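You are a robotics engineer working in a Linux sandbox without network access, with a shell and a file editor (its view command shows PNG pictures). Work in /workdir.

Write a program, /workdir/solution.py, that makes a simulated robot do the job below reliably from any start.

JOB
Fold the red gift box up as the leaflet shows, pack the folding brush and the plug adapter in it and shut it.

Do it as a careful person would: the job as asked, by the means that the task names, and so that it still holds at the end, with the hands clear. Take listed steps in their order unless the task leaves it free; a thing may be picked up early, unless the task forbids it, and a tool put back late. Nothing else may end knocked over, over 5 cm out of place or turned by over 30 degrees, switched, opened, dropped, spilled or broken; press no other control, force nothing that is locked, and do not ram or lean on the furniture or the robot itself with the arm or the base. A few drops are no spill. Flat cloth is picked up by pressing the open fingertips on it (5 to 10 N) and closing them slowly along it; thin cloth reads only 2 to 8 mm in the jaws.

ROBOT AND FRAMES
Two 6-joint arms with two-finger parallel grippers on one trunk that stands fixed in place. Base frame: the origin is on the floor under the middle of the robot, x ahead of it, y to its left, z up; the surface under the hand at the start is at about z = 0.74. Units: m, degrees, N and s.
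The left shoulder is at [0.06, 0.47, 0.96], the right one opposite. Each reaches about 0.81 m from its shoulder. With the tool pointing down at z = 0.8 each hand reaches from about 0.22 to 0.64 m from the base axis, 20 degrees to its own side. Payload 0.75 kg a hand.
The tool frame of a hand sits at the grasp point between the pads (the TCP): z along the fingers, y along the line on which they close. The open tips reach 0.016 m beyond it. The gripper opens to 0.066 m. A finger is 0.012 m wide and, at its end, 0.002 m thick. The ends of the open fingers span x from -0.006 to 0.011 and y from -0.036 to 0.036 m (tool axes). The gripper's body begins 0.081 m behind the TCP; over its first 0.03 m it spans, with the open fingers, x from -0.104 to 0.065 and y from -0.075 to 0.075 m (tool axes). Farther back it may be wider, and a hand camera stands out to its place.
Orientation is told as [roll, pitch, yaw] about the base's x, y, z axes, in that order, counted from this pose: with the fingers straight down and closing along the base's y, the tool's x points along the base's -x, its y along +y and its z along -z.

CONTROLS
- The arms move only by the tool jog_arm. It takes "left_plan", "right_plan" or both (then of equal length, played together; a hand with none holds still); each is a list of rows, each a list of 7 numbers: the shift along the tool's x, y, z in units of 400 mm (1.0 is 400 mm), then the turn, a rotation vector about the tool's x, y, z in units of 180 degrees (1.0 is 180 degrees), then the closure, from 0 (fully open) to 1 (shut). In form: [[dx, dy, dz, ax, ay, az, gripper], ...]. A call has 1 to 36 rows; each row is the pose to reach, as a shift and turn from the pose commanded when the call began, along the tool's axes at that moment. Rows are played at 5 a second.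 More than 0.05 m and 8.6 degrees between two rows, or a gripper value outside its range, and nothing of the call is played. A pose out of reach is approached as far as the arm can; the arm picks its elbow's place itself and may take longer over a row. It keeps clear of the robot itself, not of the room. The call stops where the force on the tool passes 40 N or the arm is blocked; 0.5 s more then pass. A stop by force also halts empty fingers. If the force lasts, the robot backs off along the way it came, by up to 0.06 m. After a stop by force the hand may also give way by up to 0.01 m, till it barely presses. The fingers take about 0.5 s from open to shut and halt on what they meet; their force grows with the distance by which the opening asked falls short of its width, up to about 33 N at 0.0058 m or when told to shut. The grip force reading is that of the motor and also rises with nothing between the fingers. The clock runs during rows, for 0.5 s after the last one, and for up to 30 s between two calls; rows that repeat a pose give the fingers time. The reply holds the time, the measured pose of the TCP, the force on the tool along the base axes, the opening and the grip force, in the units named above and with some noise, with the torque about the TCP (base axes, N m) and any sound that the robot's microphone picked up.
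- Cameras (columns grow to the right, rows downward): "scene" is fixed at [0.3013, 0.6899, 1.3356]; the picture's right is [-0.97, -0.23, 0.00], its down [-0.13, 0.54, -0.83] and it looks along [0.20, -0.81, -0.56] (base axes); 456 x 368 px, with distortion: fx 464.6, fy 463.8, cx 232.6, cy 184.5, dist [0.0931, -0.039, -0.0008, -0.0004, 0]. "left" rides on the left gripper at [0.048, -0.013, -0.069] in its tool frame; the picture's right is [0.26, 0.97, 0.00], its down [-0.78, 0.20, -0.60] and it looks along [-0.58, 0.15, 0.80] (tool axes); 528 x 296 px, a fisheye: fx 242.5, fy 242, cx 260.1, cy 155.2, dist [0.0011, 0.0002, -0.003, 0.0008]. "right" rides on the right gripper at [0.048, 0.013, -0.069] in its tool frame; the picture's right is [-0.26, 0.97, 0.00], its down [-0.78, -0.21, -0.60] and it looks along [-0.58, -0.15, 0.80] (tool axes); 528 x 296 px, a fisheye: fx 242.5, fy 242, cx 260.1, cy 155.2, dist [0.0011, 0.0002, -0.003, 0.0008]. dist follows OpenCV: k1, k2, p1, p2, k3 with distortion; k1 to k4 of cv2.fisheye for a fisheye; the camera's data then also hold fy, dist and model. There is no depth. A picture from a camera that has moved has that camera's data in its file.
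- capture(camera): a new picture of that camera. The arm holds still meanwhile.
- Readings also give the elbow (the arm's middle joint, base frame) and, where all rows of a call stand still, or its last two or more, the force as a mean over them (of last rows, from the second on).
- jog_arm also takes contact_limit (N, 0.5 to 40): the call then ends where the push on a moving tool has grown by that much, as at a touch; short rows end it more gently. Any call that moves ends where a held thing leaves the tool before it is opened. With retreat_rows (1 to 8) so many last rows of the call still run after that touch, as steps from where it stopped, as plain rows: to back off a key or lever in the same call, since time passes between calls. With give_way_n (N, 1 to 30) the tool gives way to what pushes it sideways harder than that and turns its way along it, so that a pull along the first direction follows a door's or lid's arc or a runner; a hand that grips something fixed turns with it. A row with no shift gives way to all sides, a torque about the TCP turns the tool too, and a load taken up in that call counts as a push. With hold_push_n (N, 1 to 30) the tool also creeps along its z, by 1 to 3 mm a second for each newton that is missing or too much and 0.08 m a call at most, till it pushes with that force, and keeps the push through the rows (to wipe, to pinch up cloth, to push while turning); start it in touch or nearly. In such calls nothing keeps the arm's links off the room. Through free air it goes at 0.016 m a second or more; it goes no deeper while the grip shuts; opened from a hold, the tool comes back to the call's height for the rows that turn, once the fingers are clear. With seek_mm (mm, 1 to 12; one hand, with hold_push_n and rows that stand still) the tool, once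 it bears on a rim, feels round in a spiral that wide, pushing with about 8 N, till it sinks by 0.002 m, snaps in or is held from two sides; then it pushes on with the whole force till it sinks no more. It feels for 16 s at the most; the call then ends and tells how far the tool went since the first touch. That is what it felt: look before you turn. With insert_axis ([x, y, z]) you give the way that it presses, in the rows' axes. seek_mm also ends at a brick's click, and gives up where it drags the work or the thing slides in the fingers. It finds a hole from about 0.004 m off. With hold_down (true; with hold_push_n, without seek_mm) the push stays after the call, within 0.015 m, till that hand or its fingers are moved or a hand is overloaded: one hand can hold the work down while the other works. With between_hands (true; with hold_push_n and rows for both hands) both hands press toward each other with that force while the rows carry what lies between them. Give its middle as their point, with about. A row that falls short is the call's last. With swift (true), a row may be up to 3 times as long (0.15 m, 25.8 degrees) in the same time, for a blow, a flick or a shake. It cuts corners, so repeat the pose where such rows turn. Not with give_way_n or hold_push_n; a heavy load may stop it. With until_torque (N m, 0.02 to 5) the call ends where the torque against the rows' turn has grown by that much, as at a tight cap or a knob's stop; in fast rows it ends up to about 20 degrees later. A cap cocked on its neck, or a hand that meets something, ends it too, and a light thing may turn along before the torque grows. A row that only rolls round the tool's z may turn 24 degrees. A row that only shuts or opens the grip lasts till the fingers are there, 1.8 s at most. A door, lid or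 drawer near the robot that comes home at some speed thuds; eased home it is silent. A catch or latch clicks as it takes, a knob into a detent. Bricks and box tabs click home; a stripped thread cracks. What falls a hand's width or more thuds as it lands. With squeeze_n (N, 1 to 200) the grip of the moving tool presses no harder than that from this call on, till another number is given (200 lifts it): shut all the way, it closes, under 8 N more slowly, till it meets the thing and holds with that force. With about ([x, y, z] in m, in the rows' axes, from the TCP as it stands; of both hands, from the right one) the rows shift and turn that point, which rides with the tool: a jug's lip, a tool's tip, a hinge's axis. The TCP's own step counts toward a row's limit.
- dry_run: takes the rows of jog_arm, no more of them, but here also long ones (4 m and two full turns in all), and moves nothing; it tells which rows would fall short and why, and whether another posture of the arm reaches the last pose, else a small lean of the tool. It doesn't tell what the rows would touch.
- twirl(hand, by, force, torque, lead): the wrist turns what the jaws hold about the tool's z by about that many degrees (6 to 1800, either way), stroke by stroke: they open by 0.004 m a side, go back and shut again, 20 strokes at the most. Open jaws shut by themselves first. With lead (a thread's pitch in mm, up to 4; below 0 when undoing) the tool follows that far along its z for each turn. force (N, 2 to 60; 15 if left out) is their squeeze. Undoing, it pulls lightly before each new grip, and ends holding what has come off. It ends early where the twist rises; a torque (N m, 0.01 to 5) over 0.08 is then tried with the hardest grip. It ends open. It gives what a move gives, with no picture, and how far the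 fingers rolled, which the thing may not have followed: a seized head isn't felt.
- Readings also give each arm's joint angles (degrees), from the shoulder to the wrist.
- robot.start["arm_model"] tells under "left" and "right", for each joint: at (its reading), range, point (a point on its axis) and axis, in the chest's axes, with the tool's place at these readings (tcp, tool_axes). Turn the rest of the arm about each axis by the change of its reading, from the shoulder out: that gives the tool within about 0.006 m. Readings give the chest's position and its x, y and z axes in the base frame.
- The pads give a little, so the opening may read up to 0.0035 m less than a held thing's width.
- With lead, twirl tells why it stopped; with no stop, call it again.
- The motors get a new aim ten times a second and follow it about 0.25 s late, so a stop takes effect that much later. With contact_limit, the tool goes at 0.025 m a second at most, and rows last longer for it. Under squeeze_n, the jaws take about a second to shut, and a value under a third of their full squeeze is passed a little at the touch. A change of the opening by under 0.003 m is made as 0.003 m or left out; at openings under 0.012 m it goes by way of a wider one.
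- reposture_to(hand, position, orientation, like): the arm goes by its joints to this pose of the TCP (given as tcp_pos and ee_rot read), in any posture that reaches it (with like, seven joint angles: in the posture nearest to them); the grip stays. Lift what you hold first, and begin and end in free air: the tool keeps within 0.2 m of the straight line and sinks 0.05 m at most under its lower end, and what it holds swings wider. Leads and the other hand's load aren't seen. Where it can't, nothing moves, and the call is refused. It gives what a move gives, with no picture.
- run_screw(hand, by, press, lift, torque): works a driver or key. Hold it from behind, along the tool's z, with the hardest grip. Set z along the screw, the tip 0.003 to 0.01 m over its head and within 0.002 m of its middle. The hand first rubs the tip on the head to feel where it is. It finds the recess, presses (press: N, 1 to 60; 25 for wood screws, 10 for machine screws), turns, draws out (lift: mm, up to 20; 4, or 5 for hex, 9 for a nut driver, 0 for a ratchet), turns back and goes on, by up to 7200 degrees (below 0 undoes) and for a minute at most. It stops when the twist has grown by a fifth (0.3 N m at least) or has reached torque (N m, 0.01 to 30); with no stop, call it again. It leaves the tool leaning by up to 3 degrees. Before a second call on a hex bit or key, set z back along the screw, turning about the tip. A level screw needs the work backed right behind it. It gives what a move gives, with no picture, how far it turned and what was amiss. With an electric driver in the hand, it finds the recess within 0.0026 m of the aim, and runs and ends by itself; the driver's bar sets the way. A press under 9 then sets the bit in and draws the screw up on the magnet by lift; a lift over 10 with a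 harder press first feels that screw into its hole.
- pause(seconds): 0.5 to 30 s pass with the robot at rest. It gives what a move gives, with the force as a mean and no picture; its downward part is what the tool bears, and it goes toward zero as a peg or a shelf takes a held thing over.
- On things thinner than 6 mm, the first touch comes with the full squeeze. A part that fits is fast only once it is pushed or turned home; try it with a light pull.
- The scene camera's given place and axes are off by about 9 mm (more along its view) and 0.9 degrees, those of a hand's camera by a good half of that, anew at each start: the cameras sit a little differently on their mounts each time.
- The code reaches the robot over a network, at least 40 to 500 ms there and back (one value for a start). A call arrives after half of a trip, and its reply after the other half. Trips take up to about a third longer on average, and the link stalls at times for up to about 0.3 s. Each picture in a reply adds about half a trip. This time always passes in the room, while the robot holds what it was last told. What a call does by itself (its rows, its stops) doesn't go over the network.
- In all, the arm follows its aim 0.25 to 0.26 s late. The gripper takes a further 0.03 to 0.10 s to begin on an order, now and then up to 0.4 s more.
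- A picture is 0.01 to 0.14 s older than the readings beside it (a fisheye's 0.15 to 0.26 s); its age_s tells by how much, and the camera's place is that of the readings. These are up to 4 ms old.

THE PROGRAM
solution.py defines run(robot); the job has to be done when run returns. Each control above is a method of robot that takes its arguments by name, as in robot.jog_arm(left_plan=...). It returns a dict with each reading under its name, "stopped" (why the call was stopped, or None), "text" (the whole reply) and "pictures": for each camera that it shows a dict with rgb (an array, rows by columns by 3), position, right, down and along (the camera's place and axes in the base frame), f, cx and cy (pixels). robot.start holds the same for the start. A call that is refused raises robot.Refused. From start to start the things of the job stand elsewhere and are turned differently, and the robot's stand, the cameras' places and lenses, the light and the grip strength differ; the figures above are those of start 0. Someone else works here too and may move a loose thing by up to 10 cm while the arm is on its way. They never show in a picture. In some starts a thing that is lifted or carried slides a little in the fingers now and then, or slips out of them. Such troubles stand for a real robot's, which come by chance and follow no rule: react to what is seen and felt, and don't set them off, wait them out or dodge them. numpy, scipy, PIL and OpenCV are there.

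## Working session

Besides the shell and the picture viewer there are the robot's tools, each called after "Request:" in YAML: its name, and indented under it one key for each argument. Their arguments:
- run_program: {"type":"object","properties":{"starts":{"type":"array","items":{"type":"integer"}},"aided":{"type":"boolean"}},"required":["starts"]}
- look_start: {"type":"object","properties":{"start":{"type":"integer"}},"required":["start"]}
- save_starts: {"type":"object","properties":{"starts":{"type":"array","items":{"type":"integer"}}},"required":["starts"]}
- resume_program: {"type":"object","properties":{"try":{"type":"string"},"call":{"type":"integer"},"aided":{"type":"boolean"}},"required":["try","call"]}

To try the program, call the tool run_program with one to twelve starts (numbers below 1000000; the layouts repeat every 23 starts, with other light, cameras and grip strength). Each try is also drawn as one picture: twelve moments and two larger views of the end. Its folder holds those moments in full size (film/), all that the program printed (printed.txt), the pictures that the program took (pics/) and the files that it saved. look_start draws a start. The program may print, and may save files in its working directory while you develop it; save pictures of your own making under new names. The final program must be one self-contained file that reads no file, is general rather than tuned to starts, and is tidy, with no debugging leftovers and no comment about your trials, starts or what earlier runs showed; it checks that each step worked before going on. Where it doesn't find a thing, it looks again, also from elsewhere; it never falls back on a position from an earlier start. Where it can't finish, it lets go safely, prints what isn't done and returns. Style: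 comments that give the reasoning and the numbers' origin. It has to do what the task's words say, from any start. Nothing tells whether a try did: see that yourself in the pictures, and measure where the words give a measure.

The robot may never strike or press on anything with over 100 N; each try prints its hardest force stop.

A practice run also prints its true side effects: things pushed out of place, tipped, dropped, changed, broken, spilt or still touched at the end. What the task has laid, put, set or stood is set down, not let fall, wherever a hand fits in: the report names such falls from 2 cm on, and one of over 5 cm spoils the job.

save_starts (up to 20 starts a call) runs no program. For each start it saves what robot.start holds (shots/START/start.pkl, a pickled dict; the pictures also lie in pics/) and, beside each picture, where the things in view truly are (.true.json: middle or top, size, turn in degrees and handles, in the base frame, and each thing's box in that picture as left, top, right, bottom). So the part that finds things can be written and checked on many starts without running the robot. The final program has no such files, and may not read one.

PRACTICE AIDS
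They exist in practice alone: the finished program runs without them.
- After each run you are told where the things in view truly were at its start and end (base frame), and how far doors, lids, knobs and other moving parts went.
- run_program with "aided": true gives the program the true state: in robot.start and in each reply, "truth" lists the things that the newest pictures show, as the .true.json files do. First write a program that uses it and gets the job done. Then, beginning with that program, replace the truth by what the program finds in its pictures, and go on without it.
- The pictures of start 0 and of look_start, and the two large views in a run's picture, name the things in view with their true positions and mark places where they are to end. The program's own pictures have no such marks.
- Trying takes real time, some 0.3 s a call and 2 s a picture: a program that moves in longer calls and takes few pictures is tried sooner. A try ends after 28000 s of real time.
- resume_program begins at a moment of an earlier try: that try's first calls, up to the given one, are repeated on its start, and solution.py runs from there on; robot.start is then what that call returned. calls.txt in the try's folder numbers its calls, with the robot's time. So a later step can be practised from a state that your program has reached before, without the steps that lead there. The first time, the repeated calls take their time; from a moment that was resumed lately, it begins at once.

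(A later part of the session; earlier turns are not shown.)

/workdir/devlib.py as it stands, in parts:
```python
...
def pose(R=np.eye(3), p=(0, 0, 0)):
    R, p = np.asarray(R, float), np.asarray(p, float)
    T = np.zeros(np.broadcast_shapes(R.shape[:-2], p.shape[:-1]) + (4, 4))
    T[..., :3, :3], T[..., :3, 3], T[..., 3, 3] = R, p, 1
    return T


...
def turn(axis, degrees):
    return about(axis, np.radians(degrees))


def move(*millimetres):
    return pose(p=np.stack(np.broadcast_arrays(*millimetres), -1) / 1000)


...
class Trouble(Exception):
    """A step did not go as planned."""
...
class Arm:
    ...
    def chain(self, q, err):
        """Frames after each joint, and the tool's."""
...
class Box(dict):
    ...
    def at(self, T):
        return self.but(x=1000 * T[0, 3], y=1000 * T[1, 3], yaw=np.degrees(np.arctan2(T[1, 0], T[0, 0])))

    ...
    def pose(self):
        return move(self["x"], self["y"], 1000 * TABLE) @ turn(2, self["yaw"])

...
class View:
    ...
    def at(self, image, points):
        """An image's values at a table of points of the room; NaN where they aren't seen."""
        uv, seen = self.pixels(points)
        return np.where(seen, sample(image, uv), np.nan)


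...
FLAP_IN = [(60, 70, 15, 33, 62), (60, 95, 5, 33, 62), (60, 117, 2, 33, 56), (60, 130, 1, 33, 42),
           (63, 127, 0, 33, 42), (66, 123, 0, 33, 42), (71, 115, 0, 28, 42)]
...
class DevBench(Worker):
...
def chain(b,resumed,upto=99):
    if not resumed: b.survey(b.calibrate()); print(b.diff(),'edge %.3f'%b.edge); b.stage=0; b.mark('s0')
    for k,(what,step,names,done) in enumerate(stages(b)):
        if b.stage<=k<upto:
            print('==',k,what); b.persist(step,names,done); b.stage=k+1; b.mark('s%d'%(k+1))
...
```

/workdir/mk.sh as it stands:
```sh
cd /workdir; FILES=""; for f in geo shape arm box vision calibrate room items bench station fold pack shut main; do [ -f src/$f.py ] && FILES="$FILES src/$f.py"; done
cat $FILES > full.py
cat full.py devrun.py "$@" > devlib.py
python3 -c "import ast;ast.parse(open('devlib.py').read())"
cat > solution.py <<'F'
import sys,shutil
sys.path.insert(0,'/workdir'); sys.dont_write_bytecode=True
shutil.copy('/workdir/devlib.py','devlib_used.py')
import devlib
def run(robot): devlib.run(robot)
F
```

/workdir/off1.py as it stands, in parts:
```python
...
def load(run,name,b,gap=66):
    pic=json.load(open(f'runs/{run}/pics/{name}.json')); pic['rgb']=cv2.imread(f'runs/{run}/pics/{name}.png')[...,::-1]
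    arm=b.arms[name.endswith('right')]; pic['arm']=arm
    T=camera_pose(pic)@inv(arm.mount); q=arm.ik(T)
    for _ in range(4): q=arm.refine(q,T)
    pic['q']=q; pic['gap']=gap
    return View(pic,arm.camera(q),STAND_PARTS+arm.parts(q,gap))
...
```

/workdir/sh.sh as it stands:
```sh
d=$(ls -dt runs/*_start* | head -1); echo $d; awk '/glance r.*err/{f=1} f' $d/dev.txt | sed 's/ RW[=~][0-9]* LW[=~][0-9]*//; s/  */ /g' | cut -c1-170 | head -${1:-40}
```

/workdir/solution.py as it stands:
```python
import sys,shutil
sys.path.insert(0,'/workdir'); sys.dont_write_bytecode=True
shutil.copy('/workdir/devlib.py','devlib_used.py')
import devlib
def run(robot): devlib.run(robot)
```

```bash
cd /workdir && grep -v -E "s (capture|jog_arm|reposture_to)$" runs/123_start460021/calls.txt | head; sed -n '100,330p' runs/123_start460021/calls.txt | awk '{printf "%s", ($1%10==0?" "$1":":"") substr($4,1,1)}'; echo; sed -n '/== 0/,/== 2/p' runs/124_start460021/dev.txt | cut -c1-150 | head -50; sed -n '1,150p' src/fold.py
```

```text
 100:rcjrcjrcjr 110:cjjjjjjjjj 120:jjrjrccjrc 130:jjjjjjjjjj 140:jrccjrcjjj 150:jjjjjjjjrc 160:cjrcjjjjjj 170:jjjjjjrjrc 180:cjrcjjjjjj 190:jrjrccjrjr 200:cjjjjjjjjj 210:jjrjrccjrj 220:rcjjjjjjjj 230:jjjrjrccjr 240:jrcjjjjjjj 250:jjjjjjrjrc 260:cjrcjjjrjj 270:jjjjrjrccj 280:rjrcjjjrjj 290:jjjjrjrccj 300:rcjjjrjjjj 310:jjjjjrjrcc 320:jrjrcjjjrj 330:j
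== 0 raise the sides
107 station R 
110  glance r 0.000 1.0 2.0 0.3 
114   grip r off -4,-1,-2 tips 90.5,4.3,1.6 148.6,4.4,-0.2 F 6,4,11 gap 58.1 (288 -143 -25.9) 
114   anchor -3.0 0.4  err 5 2 0.3 
126 look 0.003 0.003 0.003 (287 -143 -26.8) RS=23 | err 1 0 -0.2 
129  glance r 0.000 1.3 2.9 0.1 
133   grip r off -7,-2,-1 tips 87.1,4.5,1.8 141.5,4.6,-0.1 F 5,4,10 gap 54.5 (279 -143 -26.8) RS=24
133   anchor -5.6 0.2  err 4 3 0.2 
143 look 0.005 0.005 0.005 (273 -143 -26.9) RS=38 | err 2 0 -0.2 
146  glance r 0.000 0.1 3.2 -0.2 
153   grip r off -2,-3,-1 tips 90.9,0.5,2.2 93.5,0.5,2.2 F 1,3,-0 gap 2.6 (270 -142 -26.9) 
153   anchor -2.8 -2.0  err 1 0 -0.1 RS-46
162 look 0.008 0.008 0.008 (269 -142 -26.8) RS=70 | err 1 1 -0.3 
165  glance r 0.007 -0.1 2.5 -0.1 
168   grip r off -0,-0,1 tips 91.0,2.2,16.1 93.0,2.2,16.2 F 2,5,0 gap 2.0 (267 -142 -26.4) 
177 look 0.002 0.002 (368 -92 -29.1) RS=71 | err 1 1 -0.1 
177  shifted (368 -92 -29.1) RS=71 | err 1 1 -0.1 
179 station R 
182  glance r 0.000 0.2 1.1 -0.5 
186   grip r off 0,1,-2 tips -147.2,44.8,-0.4 -87.1,44.7,1.7 F -6,1,18 gap 60.1 (368 -94 -28.9) RS=72
186   anchor 0.2 1.0  err 1 3 -0.6 
198 look 0.001 0.001 0.001 (371 -97 -29.3) RS=70 LS=26 | err 1 0 -0.3 
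203  glance r 0.000 1.5 1.6 -0.0 
207   grip r off 2,1,-2 tips -138.8,44.4,-0.2 -82.1,44.3,1.7 F -6,4,19 gap 56.8 (370 -97 -29.0) RS=71 LS=26
207   anchor 1.7 0.3  err 4 2 -0.3 LS-4
219 look 0.002 0.002 0.002 (373 -100 -28.9) RS=69 LS=46 | err 1 0 -0.2 
224  glance r 0.000 2.0 -0.0 0.1 
231   grip r off -2,-3,-1 tips -92.5,41.2,2.1 -90.2,41.2,2.1 F -1,-0,0 gap 2.3 (372 -102 -28.2) RS=71
231   anchor -2.8 -1.4  err -0 0 -0.6 LS-46
242 look 0.002 0.002 0.002 (375 -102 -28.4) RS=70 LS=71 | err 2 -0 -0.1 
MARK s1 242 pics 56 wall 170 cpu 23 sim 389
== 1 set the sides upright
242 station R ('right_side', -1)
245  glance l 0.001 0.7 -0.0 0.7 
260 look 0.002 0.002 0.002 (375 -102 -28.4) RFE=-12 RBE=-14 LS=71 | err 2 -1 0.2 
262 station R ('left_side', 1)
265  glance l 0.000 -0.9 -1.4 0.0 
280 look 0.002 0.002 0.002 (384 -104 -25.7) RFE=-12 RBE=-14 LFE=-15 LBE=-15 | err 2 -1 -0.0 
MARK s2 280 pics 62 wall 211 cpu 25 sim 463
== 2 fold the ears in


# ----------------------------------------------------------------- folding
# A crease that is held for 5 s keeps about 0.63 of its bend beyond 8 degrees, so all
# that has to stay up by itself is bent well past its place.

SET = 25                          # rows that make those 5 s
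LOW = -1.4                        # the roll at which, as the wrist gives, one fingertip bears on card, one on the table
SPINS = 1, -1                     # which finger is the inner one
# A panel's length out from its crease, and the places along the crease where it can be taken (mm).
SPANS = {"right_side": (57, (0, -40, 40)), "left_side": (57, (0, -40, 40)), "right_wing": (50, (202,)),
         "left_wing": (50, (-202,)), "flap": (48.4, (0, -15, 15))}
BASE_PLACES = list(product((-25, 0, 25), (0, 15, 30, 45)))
TABS = 2
END_PLACES = [(0, 165), (0, 210), (0, -155)]


class Spot(namedtuple("Spot", "name spin along")):
    """A place and way round to take a panel that lies on the table."""

    def at(self, roll, gap, out=-3, up=0):
        return straddle(FLAT.hinge(self.name), roll, gap, self.spin, out, self.along, up)

    @property
    def pinch(self):
        return self.at(0, CARD, -CARD / 2)

    @property
    def poses(self):
        """The extremes of levering it up."""
        return self.at(*np.transpose([(0, 66, -3, 65), (-4, 66, -3, 0), (25, 60, -3, 0), (48, 66, -3, 0),
                                      (48, 45, -3, 0), (0, 4, -3, 0)]))


def spots(*names):
    return [Spot(name, spin, along) for name in names for along in SPANS[name][1] for spin in SPINS]


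def rest_angle(bend):
    return 0.63 * (bend - 8)


def span_of(box, name):
    """How far a panel reaches out from its crease, and how high (mm)."""
    angle = np.radians(box[name])
    return SPANS[name][0] * np.cos(angle) + CARD * np.sin(angle), SPANS[name][0] * np.sin(angle)


def stroke(bench, arm, spot, gap, inset, pull):
    """Bend a panel up that lies too low for a finger to get under it.

    One fingertip presses inside the crease while the other clamps the far edge, and the hand
    rolls up about the first. Both hold by friction alone, of about half their force. So the
    hand presses hard, squeezes little, and pulls inward, which loads the edge but not the tip.
    """
    name, at = spot.name, spot.at
    bench.anchor(arm, at(LOW, gap, -inset))
    bench.work(arm, *at(np.linspace(LOW, 20, 9), gap, -inset), push=pull - 21 * Z)
    # If the fingers have closed in, the edge has slipped off or the panel stands up already.
    top = 48 if arm.gap > gap - 12 else 20
    # By now the crease has broken, and takes less force.
    bench.work(arm, *at(np.linspace(20, top, 10), gap, -inset), push=pull - 16 * Z, hold=SET - 5)
    if arm.gap > 1:
        beyond = np.degrees(np.arccos(np.clip((arm.gap - 0.6 * inset + 1) / SPANS[name][0], 0, 1)))
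        bench.expect(**{name: max(rest_angle(top + beyond - 4), bench.box[name])})
    # The fingers open faster than the arm rises, so it stops pressing first.
    bench.work(arm, at(top, gap, -inset, 2), gap=min(arm.gap + 3, 66), hold=2)
    bench.work(arm, at(top, 66, -inset, 3), gap=66, hold=3)
    # The fingertip may have dug into the card and would lift it; rolling back on the table levers it out.
    bench.work(arm, *at(np.linspace(top, 2, 8), 66, -inset), push=8)
    bench.leave(arm, bench.box.pose @ at(0, 66, -inset, 65))
    bench.look()


def stand_up(bench, arm, spot):
    """Get a panel upright and pinched at its root.

    From about 30 degrees on, its edge slides up the pad, and shutting the fingers is enough.
    """
    name, at = spot.name, spot.at
    for _ in range(6):
        pull = -3.5 * (bench.box.pose @ FLAT.hinge(name))[:3, 0]
        span, height = span_of(bench.box, name)
        steep = bench.box[name] > 38
        inset = 5 if steep else min((66 - span) / 2, 8)
        wide = min(span + 16, 66)
        bench.approach(arm, at(LOW, wide, -inset, 25 + height), wide)
        bench.work(arm, at(LOW, wide, -inset), step=0.008)
        bench.go(arm, arm.goal, push=16 if steep else 21, hold=1)
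        bench.expect(**{name: bench.box[name]})
        if steep:
            break
        clamp = bench.box.pose @ at(LOW, span + inset - 0.5, -inset)
        gap = bench.grip(arm, clamp, 6, push=pull - 21 * Z, least=span - 6)
        if gap < 1.2:
            raise Trouble("the edge was missed")
        if gap < span - 1 - height / 6:
            break
        stroke(bench, arm, spot, gap, inset, pull)
    else:
        raise Trouble("the panel did not come up")
    for gap in np.linspace(min(span, arm.gap - 6), 8, 4)[:4 * (arm.gap > 14)]:
        bench.work(arm, at(0, gap, -4), gap=gap, push=16, hold=1, squeeze_n=12)
    if not 1.2 < bench.grip(arm, bench.box.pose @ spot.pinch, 12, push=3) < 8:
        raise Trouble("the panel did not stand up between the fingers")
    bench.anchor(arm, spot.pinch)


def raise_panel(bench, names):
    """Stand a side or a wing up and lean it in by 45 degrees."""
    arm, spot, _ = bench.station([Way(spot, spot.poses, 66, rising=family(spot.name)) for spot in spots(*names)])
    stand_up(bench, arm, spot)
    bench.expect(**{spot.name: 72})
    bench.work(arm, *spot.at(np.linspace(0, 45, 10), CARD, -CARD / 2, 4), push=2, hold=SET)
    bench.work(arm, spot.at(0, CARD, -3, 2))
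    bench.release(arm, 50, bench.box.pose @ spot.at(0, 50, -8, 2))
    bench.leave(arm, bench.box.pose @ spot.at(0, 50, -8, 65))


def overbend_side(bench, names):
    """Push a side over to 152 degrees with one pad, 47 mm from the crease: then it stays upright."""
    def at(name, spin, angle):
        x, _, z = np.moveaxis(1000 * apply(turn(1, -np.asarray(angle)), mm(47, 0, -CARD / 2)), -1, 0)
        return straddle(bench.box.hinge(name), 0, 40, spin, x - 40, 0, z - CARD / 2)

    ways = [Way((name, spin), np.array([move(0, 0, 35) @ at(name, spin, 45), *at(name, spin, (45, 90, 152))]), 40)
            for name, spin in product(names, SPINS)]
    arm, (name, spin), hold = bench.station(ways, holds([bench.box], END_PLACES, 40))
    bench.hold(bench.other(arm), hold, 6)
    start = bench.box[name] - 14
    bench.approach(arm, move(0, 0, 35) @ at(name, spin, start), 40)
    bench.expect(**{name: 89}, **{ear: -14 for ear in EARS if PANELS[ear].parent == name})
    bench.work(arm, *at(name, spin, np.linspace(start, 135, 11)))
    down = (bench.box.pose @ bench.box.hinge(name) @ turn(1, -152))[:3, 2]
    bench.work(arm, at(name, spin, 152), push=12 * down, step=0.003, hold=SET + 5)
    bench.work(arm, *at(name, spin, np.linspace(135, 75, 8)))
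    bench.leave(arm)
    bench.leave(bench.other(arm))


def on_ear(box, name, spin, depth):
    """A pinch on an ear from above, 38 mm from its crease and `depth` below its top."""
    x, y = np.sign(PANELS[name].corners[0])
    axes = np.transpose([-x * spin * Y, spin * Z, -x * X])
    return box.frames()[name] @ move(x * (146.5 - depth), y * (63.2 + 38), CARD / 2) @ pose(axes) @ FINGERTIP


def fold_ear(bench, names):
    """Swing an ear in to 150 degrees."""
    def at(name, spin, angle, side=88):
```

```bash
cd /workdir && cat > exp.py <<'E'
import json
OPT=json.load(open('/workdir/opt.json'))
_gl=DevBench.glance; _KEYS=list(FLAP_IN)
def _glance(s,arm,shift=3.5):
    _gl(s,arm,shift)
    if shift>5 and s.failures==0 and OPT.get('abort'): raise Trouble('forced')
    if shift>5 and s.failures==0 and OPT.get('err'):
        s.box=s.box.at(s.box.pose@move(*OPT['err'][:2],0)@turn(2,OPT['err'][2])); print('INJECT',OPT['err'])
DevBench.glance=_glance
_tuck=tuck_lid
def tuck_lid(b,n):
    FLAP_IN[:]=[(60,70,15,33,62),(60,90,5,33,62),(66,92,0,33,62),(70,92,0,28,62)] if OPT.get('weak') and b.failures==0 else _KEYS
    _tuck(b,n)
def body(b,resumed):
    b.failures=0; chain(b,resumed,10); b.verbose=True; chain(b,True,12)
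E
echo '{"weak":1}' > opt.json; sh mk.sh exp.py
```

```text
(no output)
```

Request:
resume_program:
  try: "124_start253012"
  call: 786
  aided: true

```text
start 253012: the program ran to its end; ended at 1914 s after 135 calls; force stops 0; side effects: none; picture: runs/130_start253012/film.png
truly, at the start (base frame, m): red gift box middle [0.303, -0.046, 0.741], turned 10.0 degrees; folding brush middle [0.555, 0.018, 0.75], turned -65.0 degrees; red gift box inside top [0.303, -0.045, 0.743], turned 10.0 degrees; plug adapter middle [0.511, -0.109, 0.751], turned 166.0 degrees; red gift box right lid wing middle [0.377, 0.158, 0.741], turned to 0.0 degrees (shut 90.0, open 0.0); red gift box lid middle [0.271, 0.136, 0.741], turned to -0.0 degrees (shut 90.0, open 0.0); red gift box back wall middle [0.287, 0.048, 0.741], turned to -0.0 degrees (shut 90.0, open 0.0); red gift box lid flap middle [0.257, 0.22, 0.741], turned to -0.0 degrees (shut 90.0, open 0.0); red gift box right back ear middle [0.406, 0.065, 0.741], turned to 0.0 degrees (shut 90.0, open 0.0); short finger middle [0.465, 0.245, 0.76], turned -90.0 degrees; red gift box front wall middle [0.319, -0.14, 0.741], turned to -0.0 degrees (shut 90.0, open 0.0); red gift box wall top middle [0.325, -0.172, 0.741], turned to -0.0 degrees (shut 90.0, open 0.0); red gift box inner wall middle [0.33, -0.203, 0.741], turned to -0.0 degrees (shut 90.0, open 0.0); red gift box left lid wing middle [0.164, 0.121, 0.741], turned to 0.0 degrees (shut 90.0, open 0.0); long finger middle [0.465, 0.295, 0.766], turned -90.0 degrees; long finger middle [0.515, 0.245, 0.766], turned -90.0 degrees
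truly, at the end (base frame, m): red gift box right back ear middle [0.343, 0.144, 0.77], turned to 89.5 degrees (shut 90.0, open 0.0); red gift box left lid wing middle [0.385, -0.012, 0.778], turned to 88.2 degrees (shut 90.0, open 0.0); red gift box right lid wing middle [0.405, 0.162, 0.778], turned to 88.1 degrees (shut 90.0, open 0.0); red gift box lid middle [0.392, 0.075, 0.799], turned to 92.1 degrees (shut 90.0, open 0.0); red gift box left back ear middle [0.329, 0.02, 0.77], turned to 89.5 degrees (shut 90.0, open 0.0); red gift box left side middle [0.389, -0.016, 0.77], turned to 89.7 degrees (shut 90.0, open 0.0); red gift box right side middle [0.409, 0.166, 0.77], turned to 89.5 degrees (shut 90.0, open 0.0); red gift box back wall middle [0.332, 0.082, 0.77], turned to 87.8 degrees (shut 90.0, open 0.0); red gift box wall top middle [0.462, 0.068, 0.799], turned to 81.6 degrees (shut 90.0, open 0.0); short finger middle [0.465, 0.245, 0.76], turned -90.0 degrees; red gift box lid flap middle [0.454, 0.069, 0.775], turned to 87.7 degrees (shut 90.0, open 0.0); red gift box inner wall middle [0.458, 0.068, 0.771], turned to 97.6 degrees (shut 90.0, open 0.0); long finger middle [0.465, 0.295, 0.766], turned -90.0 degrees; red gift box front wall middle [0.465, 0.067, 0.77], turned to 89.6 degrees (shut 90.0, open 0.0); long finger middle [0.515, 0.245, 0.766], turned -90.0 degrees; short finger middle [0.515, 0.295, 0.76], turned -90.0 degrees
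truly, parts that move: red gift box right lid wing turns from 90 (shut) to 0 (open) degrees: 0 at the start, 0 to 94.8 on the way, 88.1 at the end; red gift box lid turns from 90 (shut) to 0 (open) degrees: -0 at the start, -0 to 92.1 on the way, 92.1 at the end; red gift box back wall turns from 90 (shut) to 0 (open) degrees: -0 at the start, -0 to 90.4 on the way, 87.8 at the end; red gift box lid flap turns from 90 (shut) to 0 (open) degrees: -0 at the start, -0 to 125.4 on the way, 87.7 at the end; red gift box right back ear turns from 90 (shut) to 0 (open) degrees: 0 at the start, 0 to 90 on the way, 89.5 at the end; red gift box front wall turns from 90 (shut) to 0 (open) degrees: -0 at the start, -0 to 89.7 on the way, 89.6 at the end; red gift box wall top turns from 90 (shut) to 0 (open) degrees: -0 at the start, -0 to 81.6 on the way, 81.6 at the end; red gift box inner wall turns from 90 (shut) to 0 (open) degrees: -0 at the start, -0 to 98.9 on the way, 97.6 at the end
```

```bash
cd /workdir && sh sh.sh 48 | sed 's/ F [-0-9,]* gap [0-9.]*//' | tail -42
```

```text
842 l off -0,-1,2 tips 8.5,-0.5,125.0 8.2,-60.2,104.7 (393 68 79.6) back=90 lid=59 flap=64
843 l off -0,0,2 tips 8.7,12.0,107.3 7.9,-50.5,96.6 (392 68 79.7) back=90 lid=59 flap=86
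844 l off -1,2,-2 tips 8.5,11.8,90.4 7.5,-50.7,79.4 (392 68 79.6) back=90 lid=66 flap=92
845 l off -0,2,1 tips 8.5,12.3,87.9 8.0,-50.3,78.3 (392 68 79.7) back=90 lid=67 flap=92
846 r off 2,5,4 tips -7.6,79.0,48.3 -8.0,29.0,81.1 (392 68 79.7) back=90 lid=67 flap=92
847 l off 1,0,-1 tips 9.1,0.0,120.4 9.0,-62.3,111.1 (392 68 79.8) back=90 lid=67 flap=55
848 l off 0,0,-1 tips 27.3,-4.9,155.6 27.1,-67.2,146.2 (392 68 79.8) back=90 lid=67 flap=55
849 r off 1,2,2 tips -7.9,76.5,38.3 -8.3,23.7,67.2 (392 68 79.7) back=90 lid=83 flap=50
850 r off -0,1,-1 tips -9.6,97.9,80.7 -9.8,45.4,109.3 (392 68 79.8) back=81 lid=56 flap=50
856 look 0.002 0.002 0.002 (386 69 79.9) back=81 lid=55 flap=50 | err -6 1 0.1 
856 station L None
860 glance r 0.031 -0.2 0.1 -0.2 
861 r off 5,4,6 tips -7.1,86.1,53.6 -8.1,40.4,92.2 (401 71 81.2) back=83 lid=60 flap=50
866 l off 1,-3,1 tips 5.9,4.1,124.6 4.5,-54.4,104.5 (401 71 81.4) back=84 lid=63 flap=70
867 l off 0,1,2 tips 5.3,18.8,107.2 3.2,-42.6,96.7 (401 71 81.4) back=84 lid=63 flap=91
868 l off -0,2,-2 tips 5.4,14.9,90.1 2.5,-46.7,79.1 (397 72 81.8) back=85 lid=71 flap=91
869 l off 1,2,2 tips 5.6,14.8,88.3 2.8,-47.0,78.9 (397 72 82.1) back=86 lid=71 flap=90
870 r off 2,5,5 tips -8.8,81.8,48.7 -10.5,31.8,81.5 (396 72 81.8) back=86 lid=72 flap=90
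871 l off 1,-1,-1 tips 5.5,0.8,120.3 3.1,-60.8,111.3 (396 72 81.8) back=86 lid=72 flap=55
872 l off 1,-1,-0 tips 24.0,-4.9,155.9 21.6,-66.4,146.9 (396 72 81.8) back=86 lid=72 flap=55
873 r off 2,-0,3 tips -9.1,77.0,39.1 -11.1,24.2,67.8 (396 72 81.9) back=88 lid=85 flap=48
874 r off 1,1,2 tips -9.2,99.9,83.7 -11.0,47.4,112.2 (396 72 81.8) back=83 lid=60 flap=48
880 look 0.003 0.003 0.003 (389 73 82.0) back=84 lid=59 flap=48 | err -7 2 0.2 
880 station L None
884 glance r 0.030 -0.3 0.3 0.1 
885 r off 2,3,2 tips -7.8,81.8,50.2 -7.7,35.8,88.4 (400 73 82.4) back=85 lid=63 flap=48
890 l off -0,-2,1 tips 7.3,2.7,124.7 6.9,-55.9,104.6 (401 73 82.5) back=85 lid=65 flap=63
891 l off 0,1,2 tips 7.7,18.5,106.2 6.9,-43.0,95.9 (401 74 82.6) back=84 lid=65 flap=88
892 l off 1,-1,2 tips 7.8,21.8,98.9 6.8,-34.3,92.4 (400 74 83.3) back=84 lid=66 flap=106
893 l off 2,-1,2 tips 7.8,14.0,101.5 6.6,-27.6,91.8 (399 75 83.7) back=84 lid=65 flap=118
894 l off 1,2,-2 tips 7.6,12.3,94.4 6.1,-26.6,82.6 (398 75 83.8) back=85 lid=68 flap=125
895 l off 0,3,-4 tips 7.0,8.5,90.2 5.9,-28.9,75.3 (398 75 83.7) back=86 lid=72 flap=125
896 l off -1,5,-4 tips 6.8,5.7,85.8 5.5,-32.1,69.9 (399 74 83.4) back=87 lid=74 flap=123
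897 r off 1,3,1 tips -9.3,80.0,45.1 -10.2,29.8,77.6 (399 74 83.4) back=87 lid=74 flap=123
898 l off 1,-1,-2 tips 7.4,-1.2,125.9 5.9,-58.6,102.8 (399 74 83.6) back=86 lid=75 flap=96
899 l off 1,-0,-1 tips 26.2,-13.8,160.1 24.8,-71.2,136.9 (399 74 83.6) back=86 lid=75 flap=96
900 r off 1,0,0 tips -8.8,77.7,36.6 -10.4,24.9,65.3 (399 74 83.6) back=88 lid=88 flap=91
901 r off -0,0,0 tips -9.4,99.9,82.1 -10.6,47.3,110.6 (399 74 83.6) back=88 lid=88 flap=91
907 look 0.004 0.004 0.004 (393 76 83.6) back=88 lid=89 flap=92 | err -7 2 0.0 
MARK s11 907 pics 163 wall 910 cpu 10 sim 1876
== 11 press the lid flush
907 station L 120
```

```bash
cd /workdir; ls; wc -l src/* full.py; cat opt.json; cat mk.sh; cat sh.sh
```

```text
cal1.pkl
cal5.pkl
cal6.pkl
d.txt
dev.py
devlib.py
devrun.py
draw.py
e.py
ed.py
ex_sv.py
exp.py
exp2.py
exp3.py
exp4.py
exp_chain.py
exp_drop.py
exp_pre.py
exp_r.py
exp_wings.py
explib.py
f1.txt
f2.txt
fake.py
final_v1.py
final_v2.py
final_v3.py
fk.sh
full.py
lg.sh
lib.py
m1.txt
m2.txt
m3.txt
m4.txt
m5.txt
mc.py
mc2.py
mc3.py
mk.sh
mont.png
mont.py
off1.py
old
old2
opt.json
pics
resume.pkl
rs.py
runs
seq.png
seq.py
seq2.py
seqA.png
seqB.png
seq_a.png
seq_b.png
sh.sh
shots
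sm.sh
solution.py
src
src_v1
src_v2
src_v3
st.sh
start0
surveys.pkl
t.png
t.py
t1.py
t10.py
t2.py
t3.py
t4.py
t5.py
t6.py
t7.py
t8.py
t9.py
t_cl0.py
t_cl1.py
t_cl2.py
t_g.py
t_g2.py
t_ortho.py
t_tk.py
tk.py
v
   265 src/arm.py
   254 src/bench.py
   110 src/box.py
    71 src/calibrate.py
   342 src/fold.py
   135 src/geo.py
   127 src/items.py
    35 src/main.py
   334 src/pack.py
    74 src/room.py
    54 src/shape.py
   183 src/shut.py
   317 src/station.py
   223 src/vision.py
  2524 full.py
  5048 total
{"weak":1}
cd /workdir; FILES=""; for f in geo shape arm box vision calibrate room items bench station fold pack shut main; do [ -f src/$f.py ] && FILES="$FILES src/$f.py"; done
cat $FILES > full.py
cat full.py devrun.py "$@" > devlib.py
python3 -c "import ast;ast.parse(open('devlib.py').read())"
cat > solution.py <<'F'
import sys,shutil
sys.path.insert(0,'/workdir'); sys.dont_write_bytecode=True
shutil.copy('/workdir/devlib.py','devlib_used.py')
import devlib
def run(robot): devlib.run(robot)
F
d=$(ls -dt runs/*_start* | head -1); echo $d; awk '/glance r.*err/{f=1} f' $d/dev.txt | sed 's/ RW[=~][0-9]* LW[=~][0-9]*//; s/  */ /g' | cut -c1-170 | head -${1:-40}
```

```bash
cd /workdir; cat src/*shut*
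```

```text
# ---------------------------------------------------------------- shutting

def two_tips(one, other, ahead, spin):
    """The hand with its fingertips at two places, pointing as near to `ahead` as they allow."""
    y = unit(one - other) * spin
    z = unit(ahead - y * (ahead @ y))
    return pose(np.transpose([np.cross(y, z), y, z]), (one + other) / 2) @ FINGERTIP


def on_flap(box, x, reach, off=0):
    """A place on the flap's outer face, `reach` mm from its crease."""
    return box.point("flap", x, PANELS["flap"].distance + reach, -off)


def on_lid(box, x, reach, off=0):
    return box.point("lid", x, PANELS["lid"].distance + reach, -off)


def over_corner(box, spin, back, lid, gap=18):
    """The nearly shut fingers astride the outer corner between lid and flap."""
    slope, flap = back + lid - 90, box["flap"] + 5
    roll = np.clip(slope + flap / 2, 40, 80)
    reach = min(20 + max(0, flap - 60) / 6, gap * np.sin(np.radians(roll - slope)) / np.sin(np.radians(flap)))
    tip = on_flap(box.but(back=back, lid=lid, flap=flap), 0, reach)
    return straddle(pose(p=tip) @ turn(2, 90), roll - 90, gap, spin)


def crease_lid(bench, _):
    """Bend the lid's crease a little, so that it and not the back wall gives when the lid is shut.

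    One hand clamps the front wall. The other leads the lid's end round, which keeps the box from tipping.
    The farther the crease has been bent, the softer it is.
    """
    box, bend = bench.box, min(30 + 4 * bench.failures, 50)
    keys = [(box["back"] - 10, 0), (65, 0), (88, 0), (90, 18), (90, bend), (45, 14)]

    def path(spin, keys):
        return np.array([over_corner(box, spin, *key) for key in keys])

    # Leaning out by 42 degrees, the clamp stays clear of the flap.
    clamps = [straddle(move(0, -63, 50) @ turn(2, -90), -42, 24, spin, -12) for spin in SPINS]
    arm, spin, hold = bench.station([Way(spin, path(spin, keys), 18) for spin in SPINS],
                                    [Way(None, np.array([T @ move(0, 0, -35), T]), 26) for T in clamps])
    holder = bench.other(arm)
    bench.approach(holder, hold.poses[0], 36)
    bench.work(holder, hold.poses[1])
    if bench.grip(holder, holder.goal, 8, push=1) < 5:
        raise Trouble("the front wall was missed")
    bench.approach(arm, path(spin, keys)[0], 18)
    bench.expect(back=45, lid=17)
    bench.lid_bend = bend
    bench.work(arm, *path(spin, steps(keys[:4], 6)))
    bench.work(arm, *path(spin, steps(keys[3:5], 6)), hold=SET)
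    bench.work(arm, *path(spin, steps(keys[4:], 10)))
    bench.leave(arm)
    bench.park(arm)
    bench.release(holder, 44)
    bench.leave(holder)


def at_wing(box, side, soft, back, lid, out, up=0, gap=64):
    """One fingertip `up` mm off the place where it pushes the lid; the other on a wing's back, `out` mm off upright.

    A stiff lid is pushed by its flap: that force slants down, so the box hardly slides. A lid with a
    soft crease would buckle under it, and is pushed on its own back, by a hand that leans clear of the flap.
    """
    box, across = box.but(back=back, lid=lid), (86 + out - 47.5) / 1000
    if soft:
        upper, along, lean = on_lid(box, side * 47.5, 97, up + 2), 78, np.interp(back + lid, (90, 145), (-0.35, 0.26))
    else:
        upper, along, lean = on_flap(box, side * 47.5, 8, up), 88, 0.26
    toward = unit((on_lid(box, 0, along, -37.5) - upper) * (0, 1, 1))
    lower = upper + side * across * X + toward * np.sqrt((gap / 1000) ** 2 - across ** 2)
    return two_tips(upper, lower, np.array([-0.97 * side, lean, -0.8]), -side)


def at_back(box, lid, up=0, out=0, gap=60):
    """One fingertip keeps the lid from rising past that angle; the other backs the box against the tucking."""
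    upper = on_lid(box.but(back=90, lid=lid), -ASIDE, 53)
    behind = 0.0665 - upper[1]
    lower = upper + (0, behind, -np.sqrt((gap / 1000) ** 2 - behind ** 2))
    ahead = 0.94 * np.cross(unit(lower - upper), X) + 0.34 * X
    return move(0, out, up) @ two_tips(upper, lower, ahead, -1) @ move(0, 0, -1.5)


def at_flap(box, lid, flap, over, reach, gap, off=0):
    """One fingertip on the flap's back and the other `over` mm above the lid."""
    box = box.but(back=90, lid=lid, flap=flap)
    lower, frame = on_flap(box, ASIDE, reach, off), box.frames()["lid"]
    rise = np.clip((apply(inv(frame), lower)[2] * 1000 + over) / gap, -1, 1)
    upper = lower - gap / 1000 * (rise * frame[:3, 2] + np.sqrt(1 - rise ** 2) * frame[:3, 1])
    ahead = 0.88 * np.cross(unit(upper - lower), X) - 0.47 * X
    return move(0, 0, 2.8) @ two_tips(upper, lower, ahead, 1)


# Back wall, lid and the wings' play, for a stiff and for a soft lid: the wings are pressed in
# before they reach the sides, and let go once they are between them.
WINGS_IN = [(60, 27, 22), (70, 35, 22), (70, 35, 0), (78, 45, 0), (86, 54, 0), (89, 60, 0), (90, 63, 5), (90, 63, 22)]
SOFT_IN = [(60, 38, 22), (70, 42, 22), (70, 42, 0), (78, 48, 0), (86, 54, 0), (89, 56, 0), (90, 59, 7), (90, 63, 22)]
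# Lid, flap, the upper finger's height, the lower one's place and the opening. The flap's edge meets the
# front wall with the lid at 67 degrees, and passes behind it if the flap is bent by over 105 then. It is
# led 20 degrees farther, since arm and box give way; the fingers close in to keep the pad off its crease.
FLAP_IN = [(60, 70, 15, 33, 62), (60, 95, 5, 33, 62), (60, 117, 2, 33, 56), (60, 130, 1, 33, 42),
           (63, 127, 0, 33, 42), (66, 123, 0, 33, 42), (71, 115, 0, 28, 42)]
ASIDE = 9                         # mm off the middle for each hand: enough to pass, too little to turn the box
DRIFT = 18                        # mm by which the lid may draw the box along as it is brought over
SOFTENED = 42                     # bent farther than this, the lid's crease gives before the back wall's does


def tuck_lid(bench, _):
    """Both hands bring the lid over with its wings pressed in; then one holds it and one tucks the flap."""
    box, soft = bench.box, bench.lid_bend > SOFTENED
    wings_in = box["back"] > 72 and box["lid"] > 42
    keys = [(box["back"] - 10, box["lid"], 22), (box["back"], box["lid"], 22), *(SOFT_IN if soft else WINGS_IN)]
    keys = keys[-1:] if wings_in else keys
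    # If the flap's edge has landed on the front wall, the lid is already lower than the keys begin.
    low, bent = np.clip(box["back"] + box["lid"] - 90, 60, 70), min(box["flap"], 88)
    flap_keys = [(low, bent, np.interp(bent, (55, 70), (25, 12)), 33, 62)]
    flap_keys += [(max(lid, low), flap, *rest) for lid, flap, *rest in FLAP_IN if flap > bent]

    def cup(side, keys, up=0):
        return np.array([at_wing(box, side, soft, *key, up) for key in keys])

    def course(side, ending):
        """A hand's whole way; the end of it also for a box that the lid has drawn along."""
        ending = np.array([*cup(side, keys[-1:], 25), *ending])
        return np.array([*cup(side, keys), *ending, *move(0, -DRIFT * (not wings_in), 0) @ ending[::-1]])

    tucking = [at_flap(box, *flap_keys[0], off=5), *(at_flap(box, *key) for key in flap_keys)]
    backing = [at_back(box, low + 2, 30, 15), at_back(box, low + 2, 5, 12), at_back(box, low + 2), at_back(box, 86)]
    tucker = bench.station([Way(None, course(1, tucking), 64, slice(0))], [Way(None, course(-1, backing), 64)])[0]
    backer = bench.other(tucker)
    if not wings_in:
        bench.approach(tucker, cup(1, keys)[0], 64)
        bench.approach(backer, cup(-1, keys)[0], 64)
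        bench.expect(back=90, lid=63, **dict.fromkeys(WINGS, 90))
        bench.lid_bend = keys[-1][1]
        for k in range(len(keys) - 1):
            bench.together([(arm, arm.ik(bench.box.pose @ cup(side, steps(keys[k:k + 2], 7))), None, 0.0)
                            for side, arm in ((1, tucker), (-1, backer))], hold=1)
        bench.work(backer, *cup(-1, keys[-1:], 25))
    bench.approach(backer, backing[0], 60)
    bench.expect(back=90, lid=low + 3)
    if not wings_in:
        bench.glance(backer, shift=DRIFT / 2.5)
    bench.work(backer, *backing[1:3], step=0.005, hold=1)
    if (backer.now - backer.goal)[2, 3] > 0.008:
        raise Trouble("the finger did not get behind the box")
    if not wings_in:
        bench.work(tucker, *cup(1, keys[-1:], 25))
    bench.approach(tucker, tucking[0], 62)
    bench.expect(lid=84, flap=92)
    inward = bench.box.pose[:3, 1]
    for start, end in zip(flap_keys, flap_keys[1:]):
        push = 2 * inward * (end[1] > 80) - 3 * Z * (end[2] < 1)
        leg = steps([start, end], 5)
        joints = tucker.ik(bench.box.pose @ np.array([at_flap(box, *key) for key in leg]))
        bench.play(tucker, joints, gap=leg[:, -1], push=push, hold=1)
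    # The flap's edge is only 10 mm down yet: the lid would spring up with the finger that leaves it.
    bench.work(backer, at_back(box, 73), step=0.003, push=2, hold=1)
    away = pose(p=0.01 * (Z - inward)) @ tucker.goal
    bench.go(tucker, away, move(0, 0, 25) @ away, step=0.005, gap=62)
    bench.leave(tucker)
    bench.work(backer, *(at_back(box, lid) for lid in np.linspace(75, 86, 6)), push=3, hold=3)
    bench.leave(backer, bench.box.pose @ at_back(box, 86, 45, 22))


def press_lid(bench, _):
    """Push the lid level with shut fingertips near its front edge."""
    box = bench.box

    def at(heading, lid):
        return pressing(1000 * on_lid(box.but(lid=lid), 0, 108), heading, 20, 0, 0)

    start, level = box["lid"] - 12, 180.5 - box["back"]
    arm, heading, _ = bench.station([Way(heading, np.array([at(heading, start), at(heading, level)]), 0)
                                     for heading in range(0, 360, 30)])
    bench.approach(arm, at(heading, start), 0)
    bench.expect(lid=level, flap=90)
    bench.work(arm, *(at(heading, lid) for lid in np.linspace(start, level, 14)), push=1 + bench.failures, hold=SET)
    bench.leave(arm)
```

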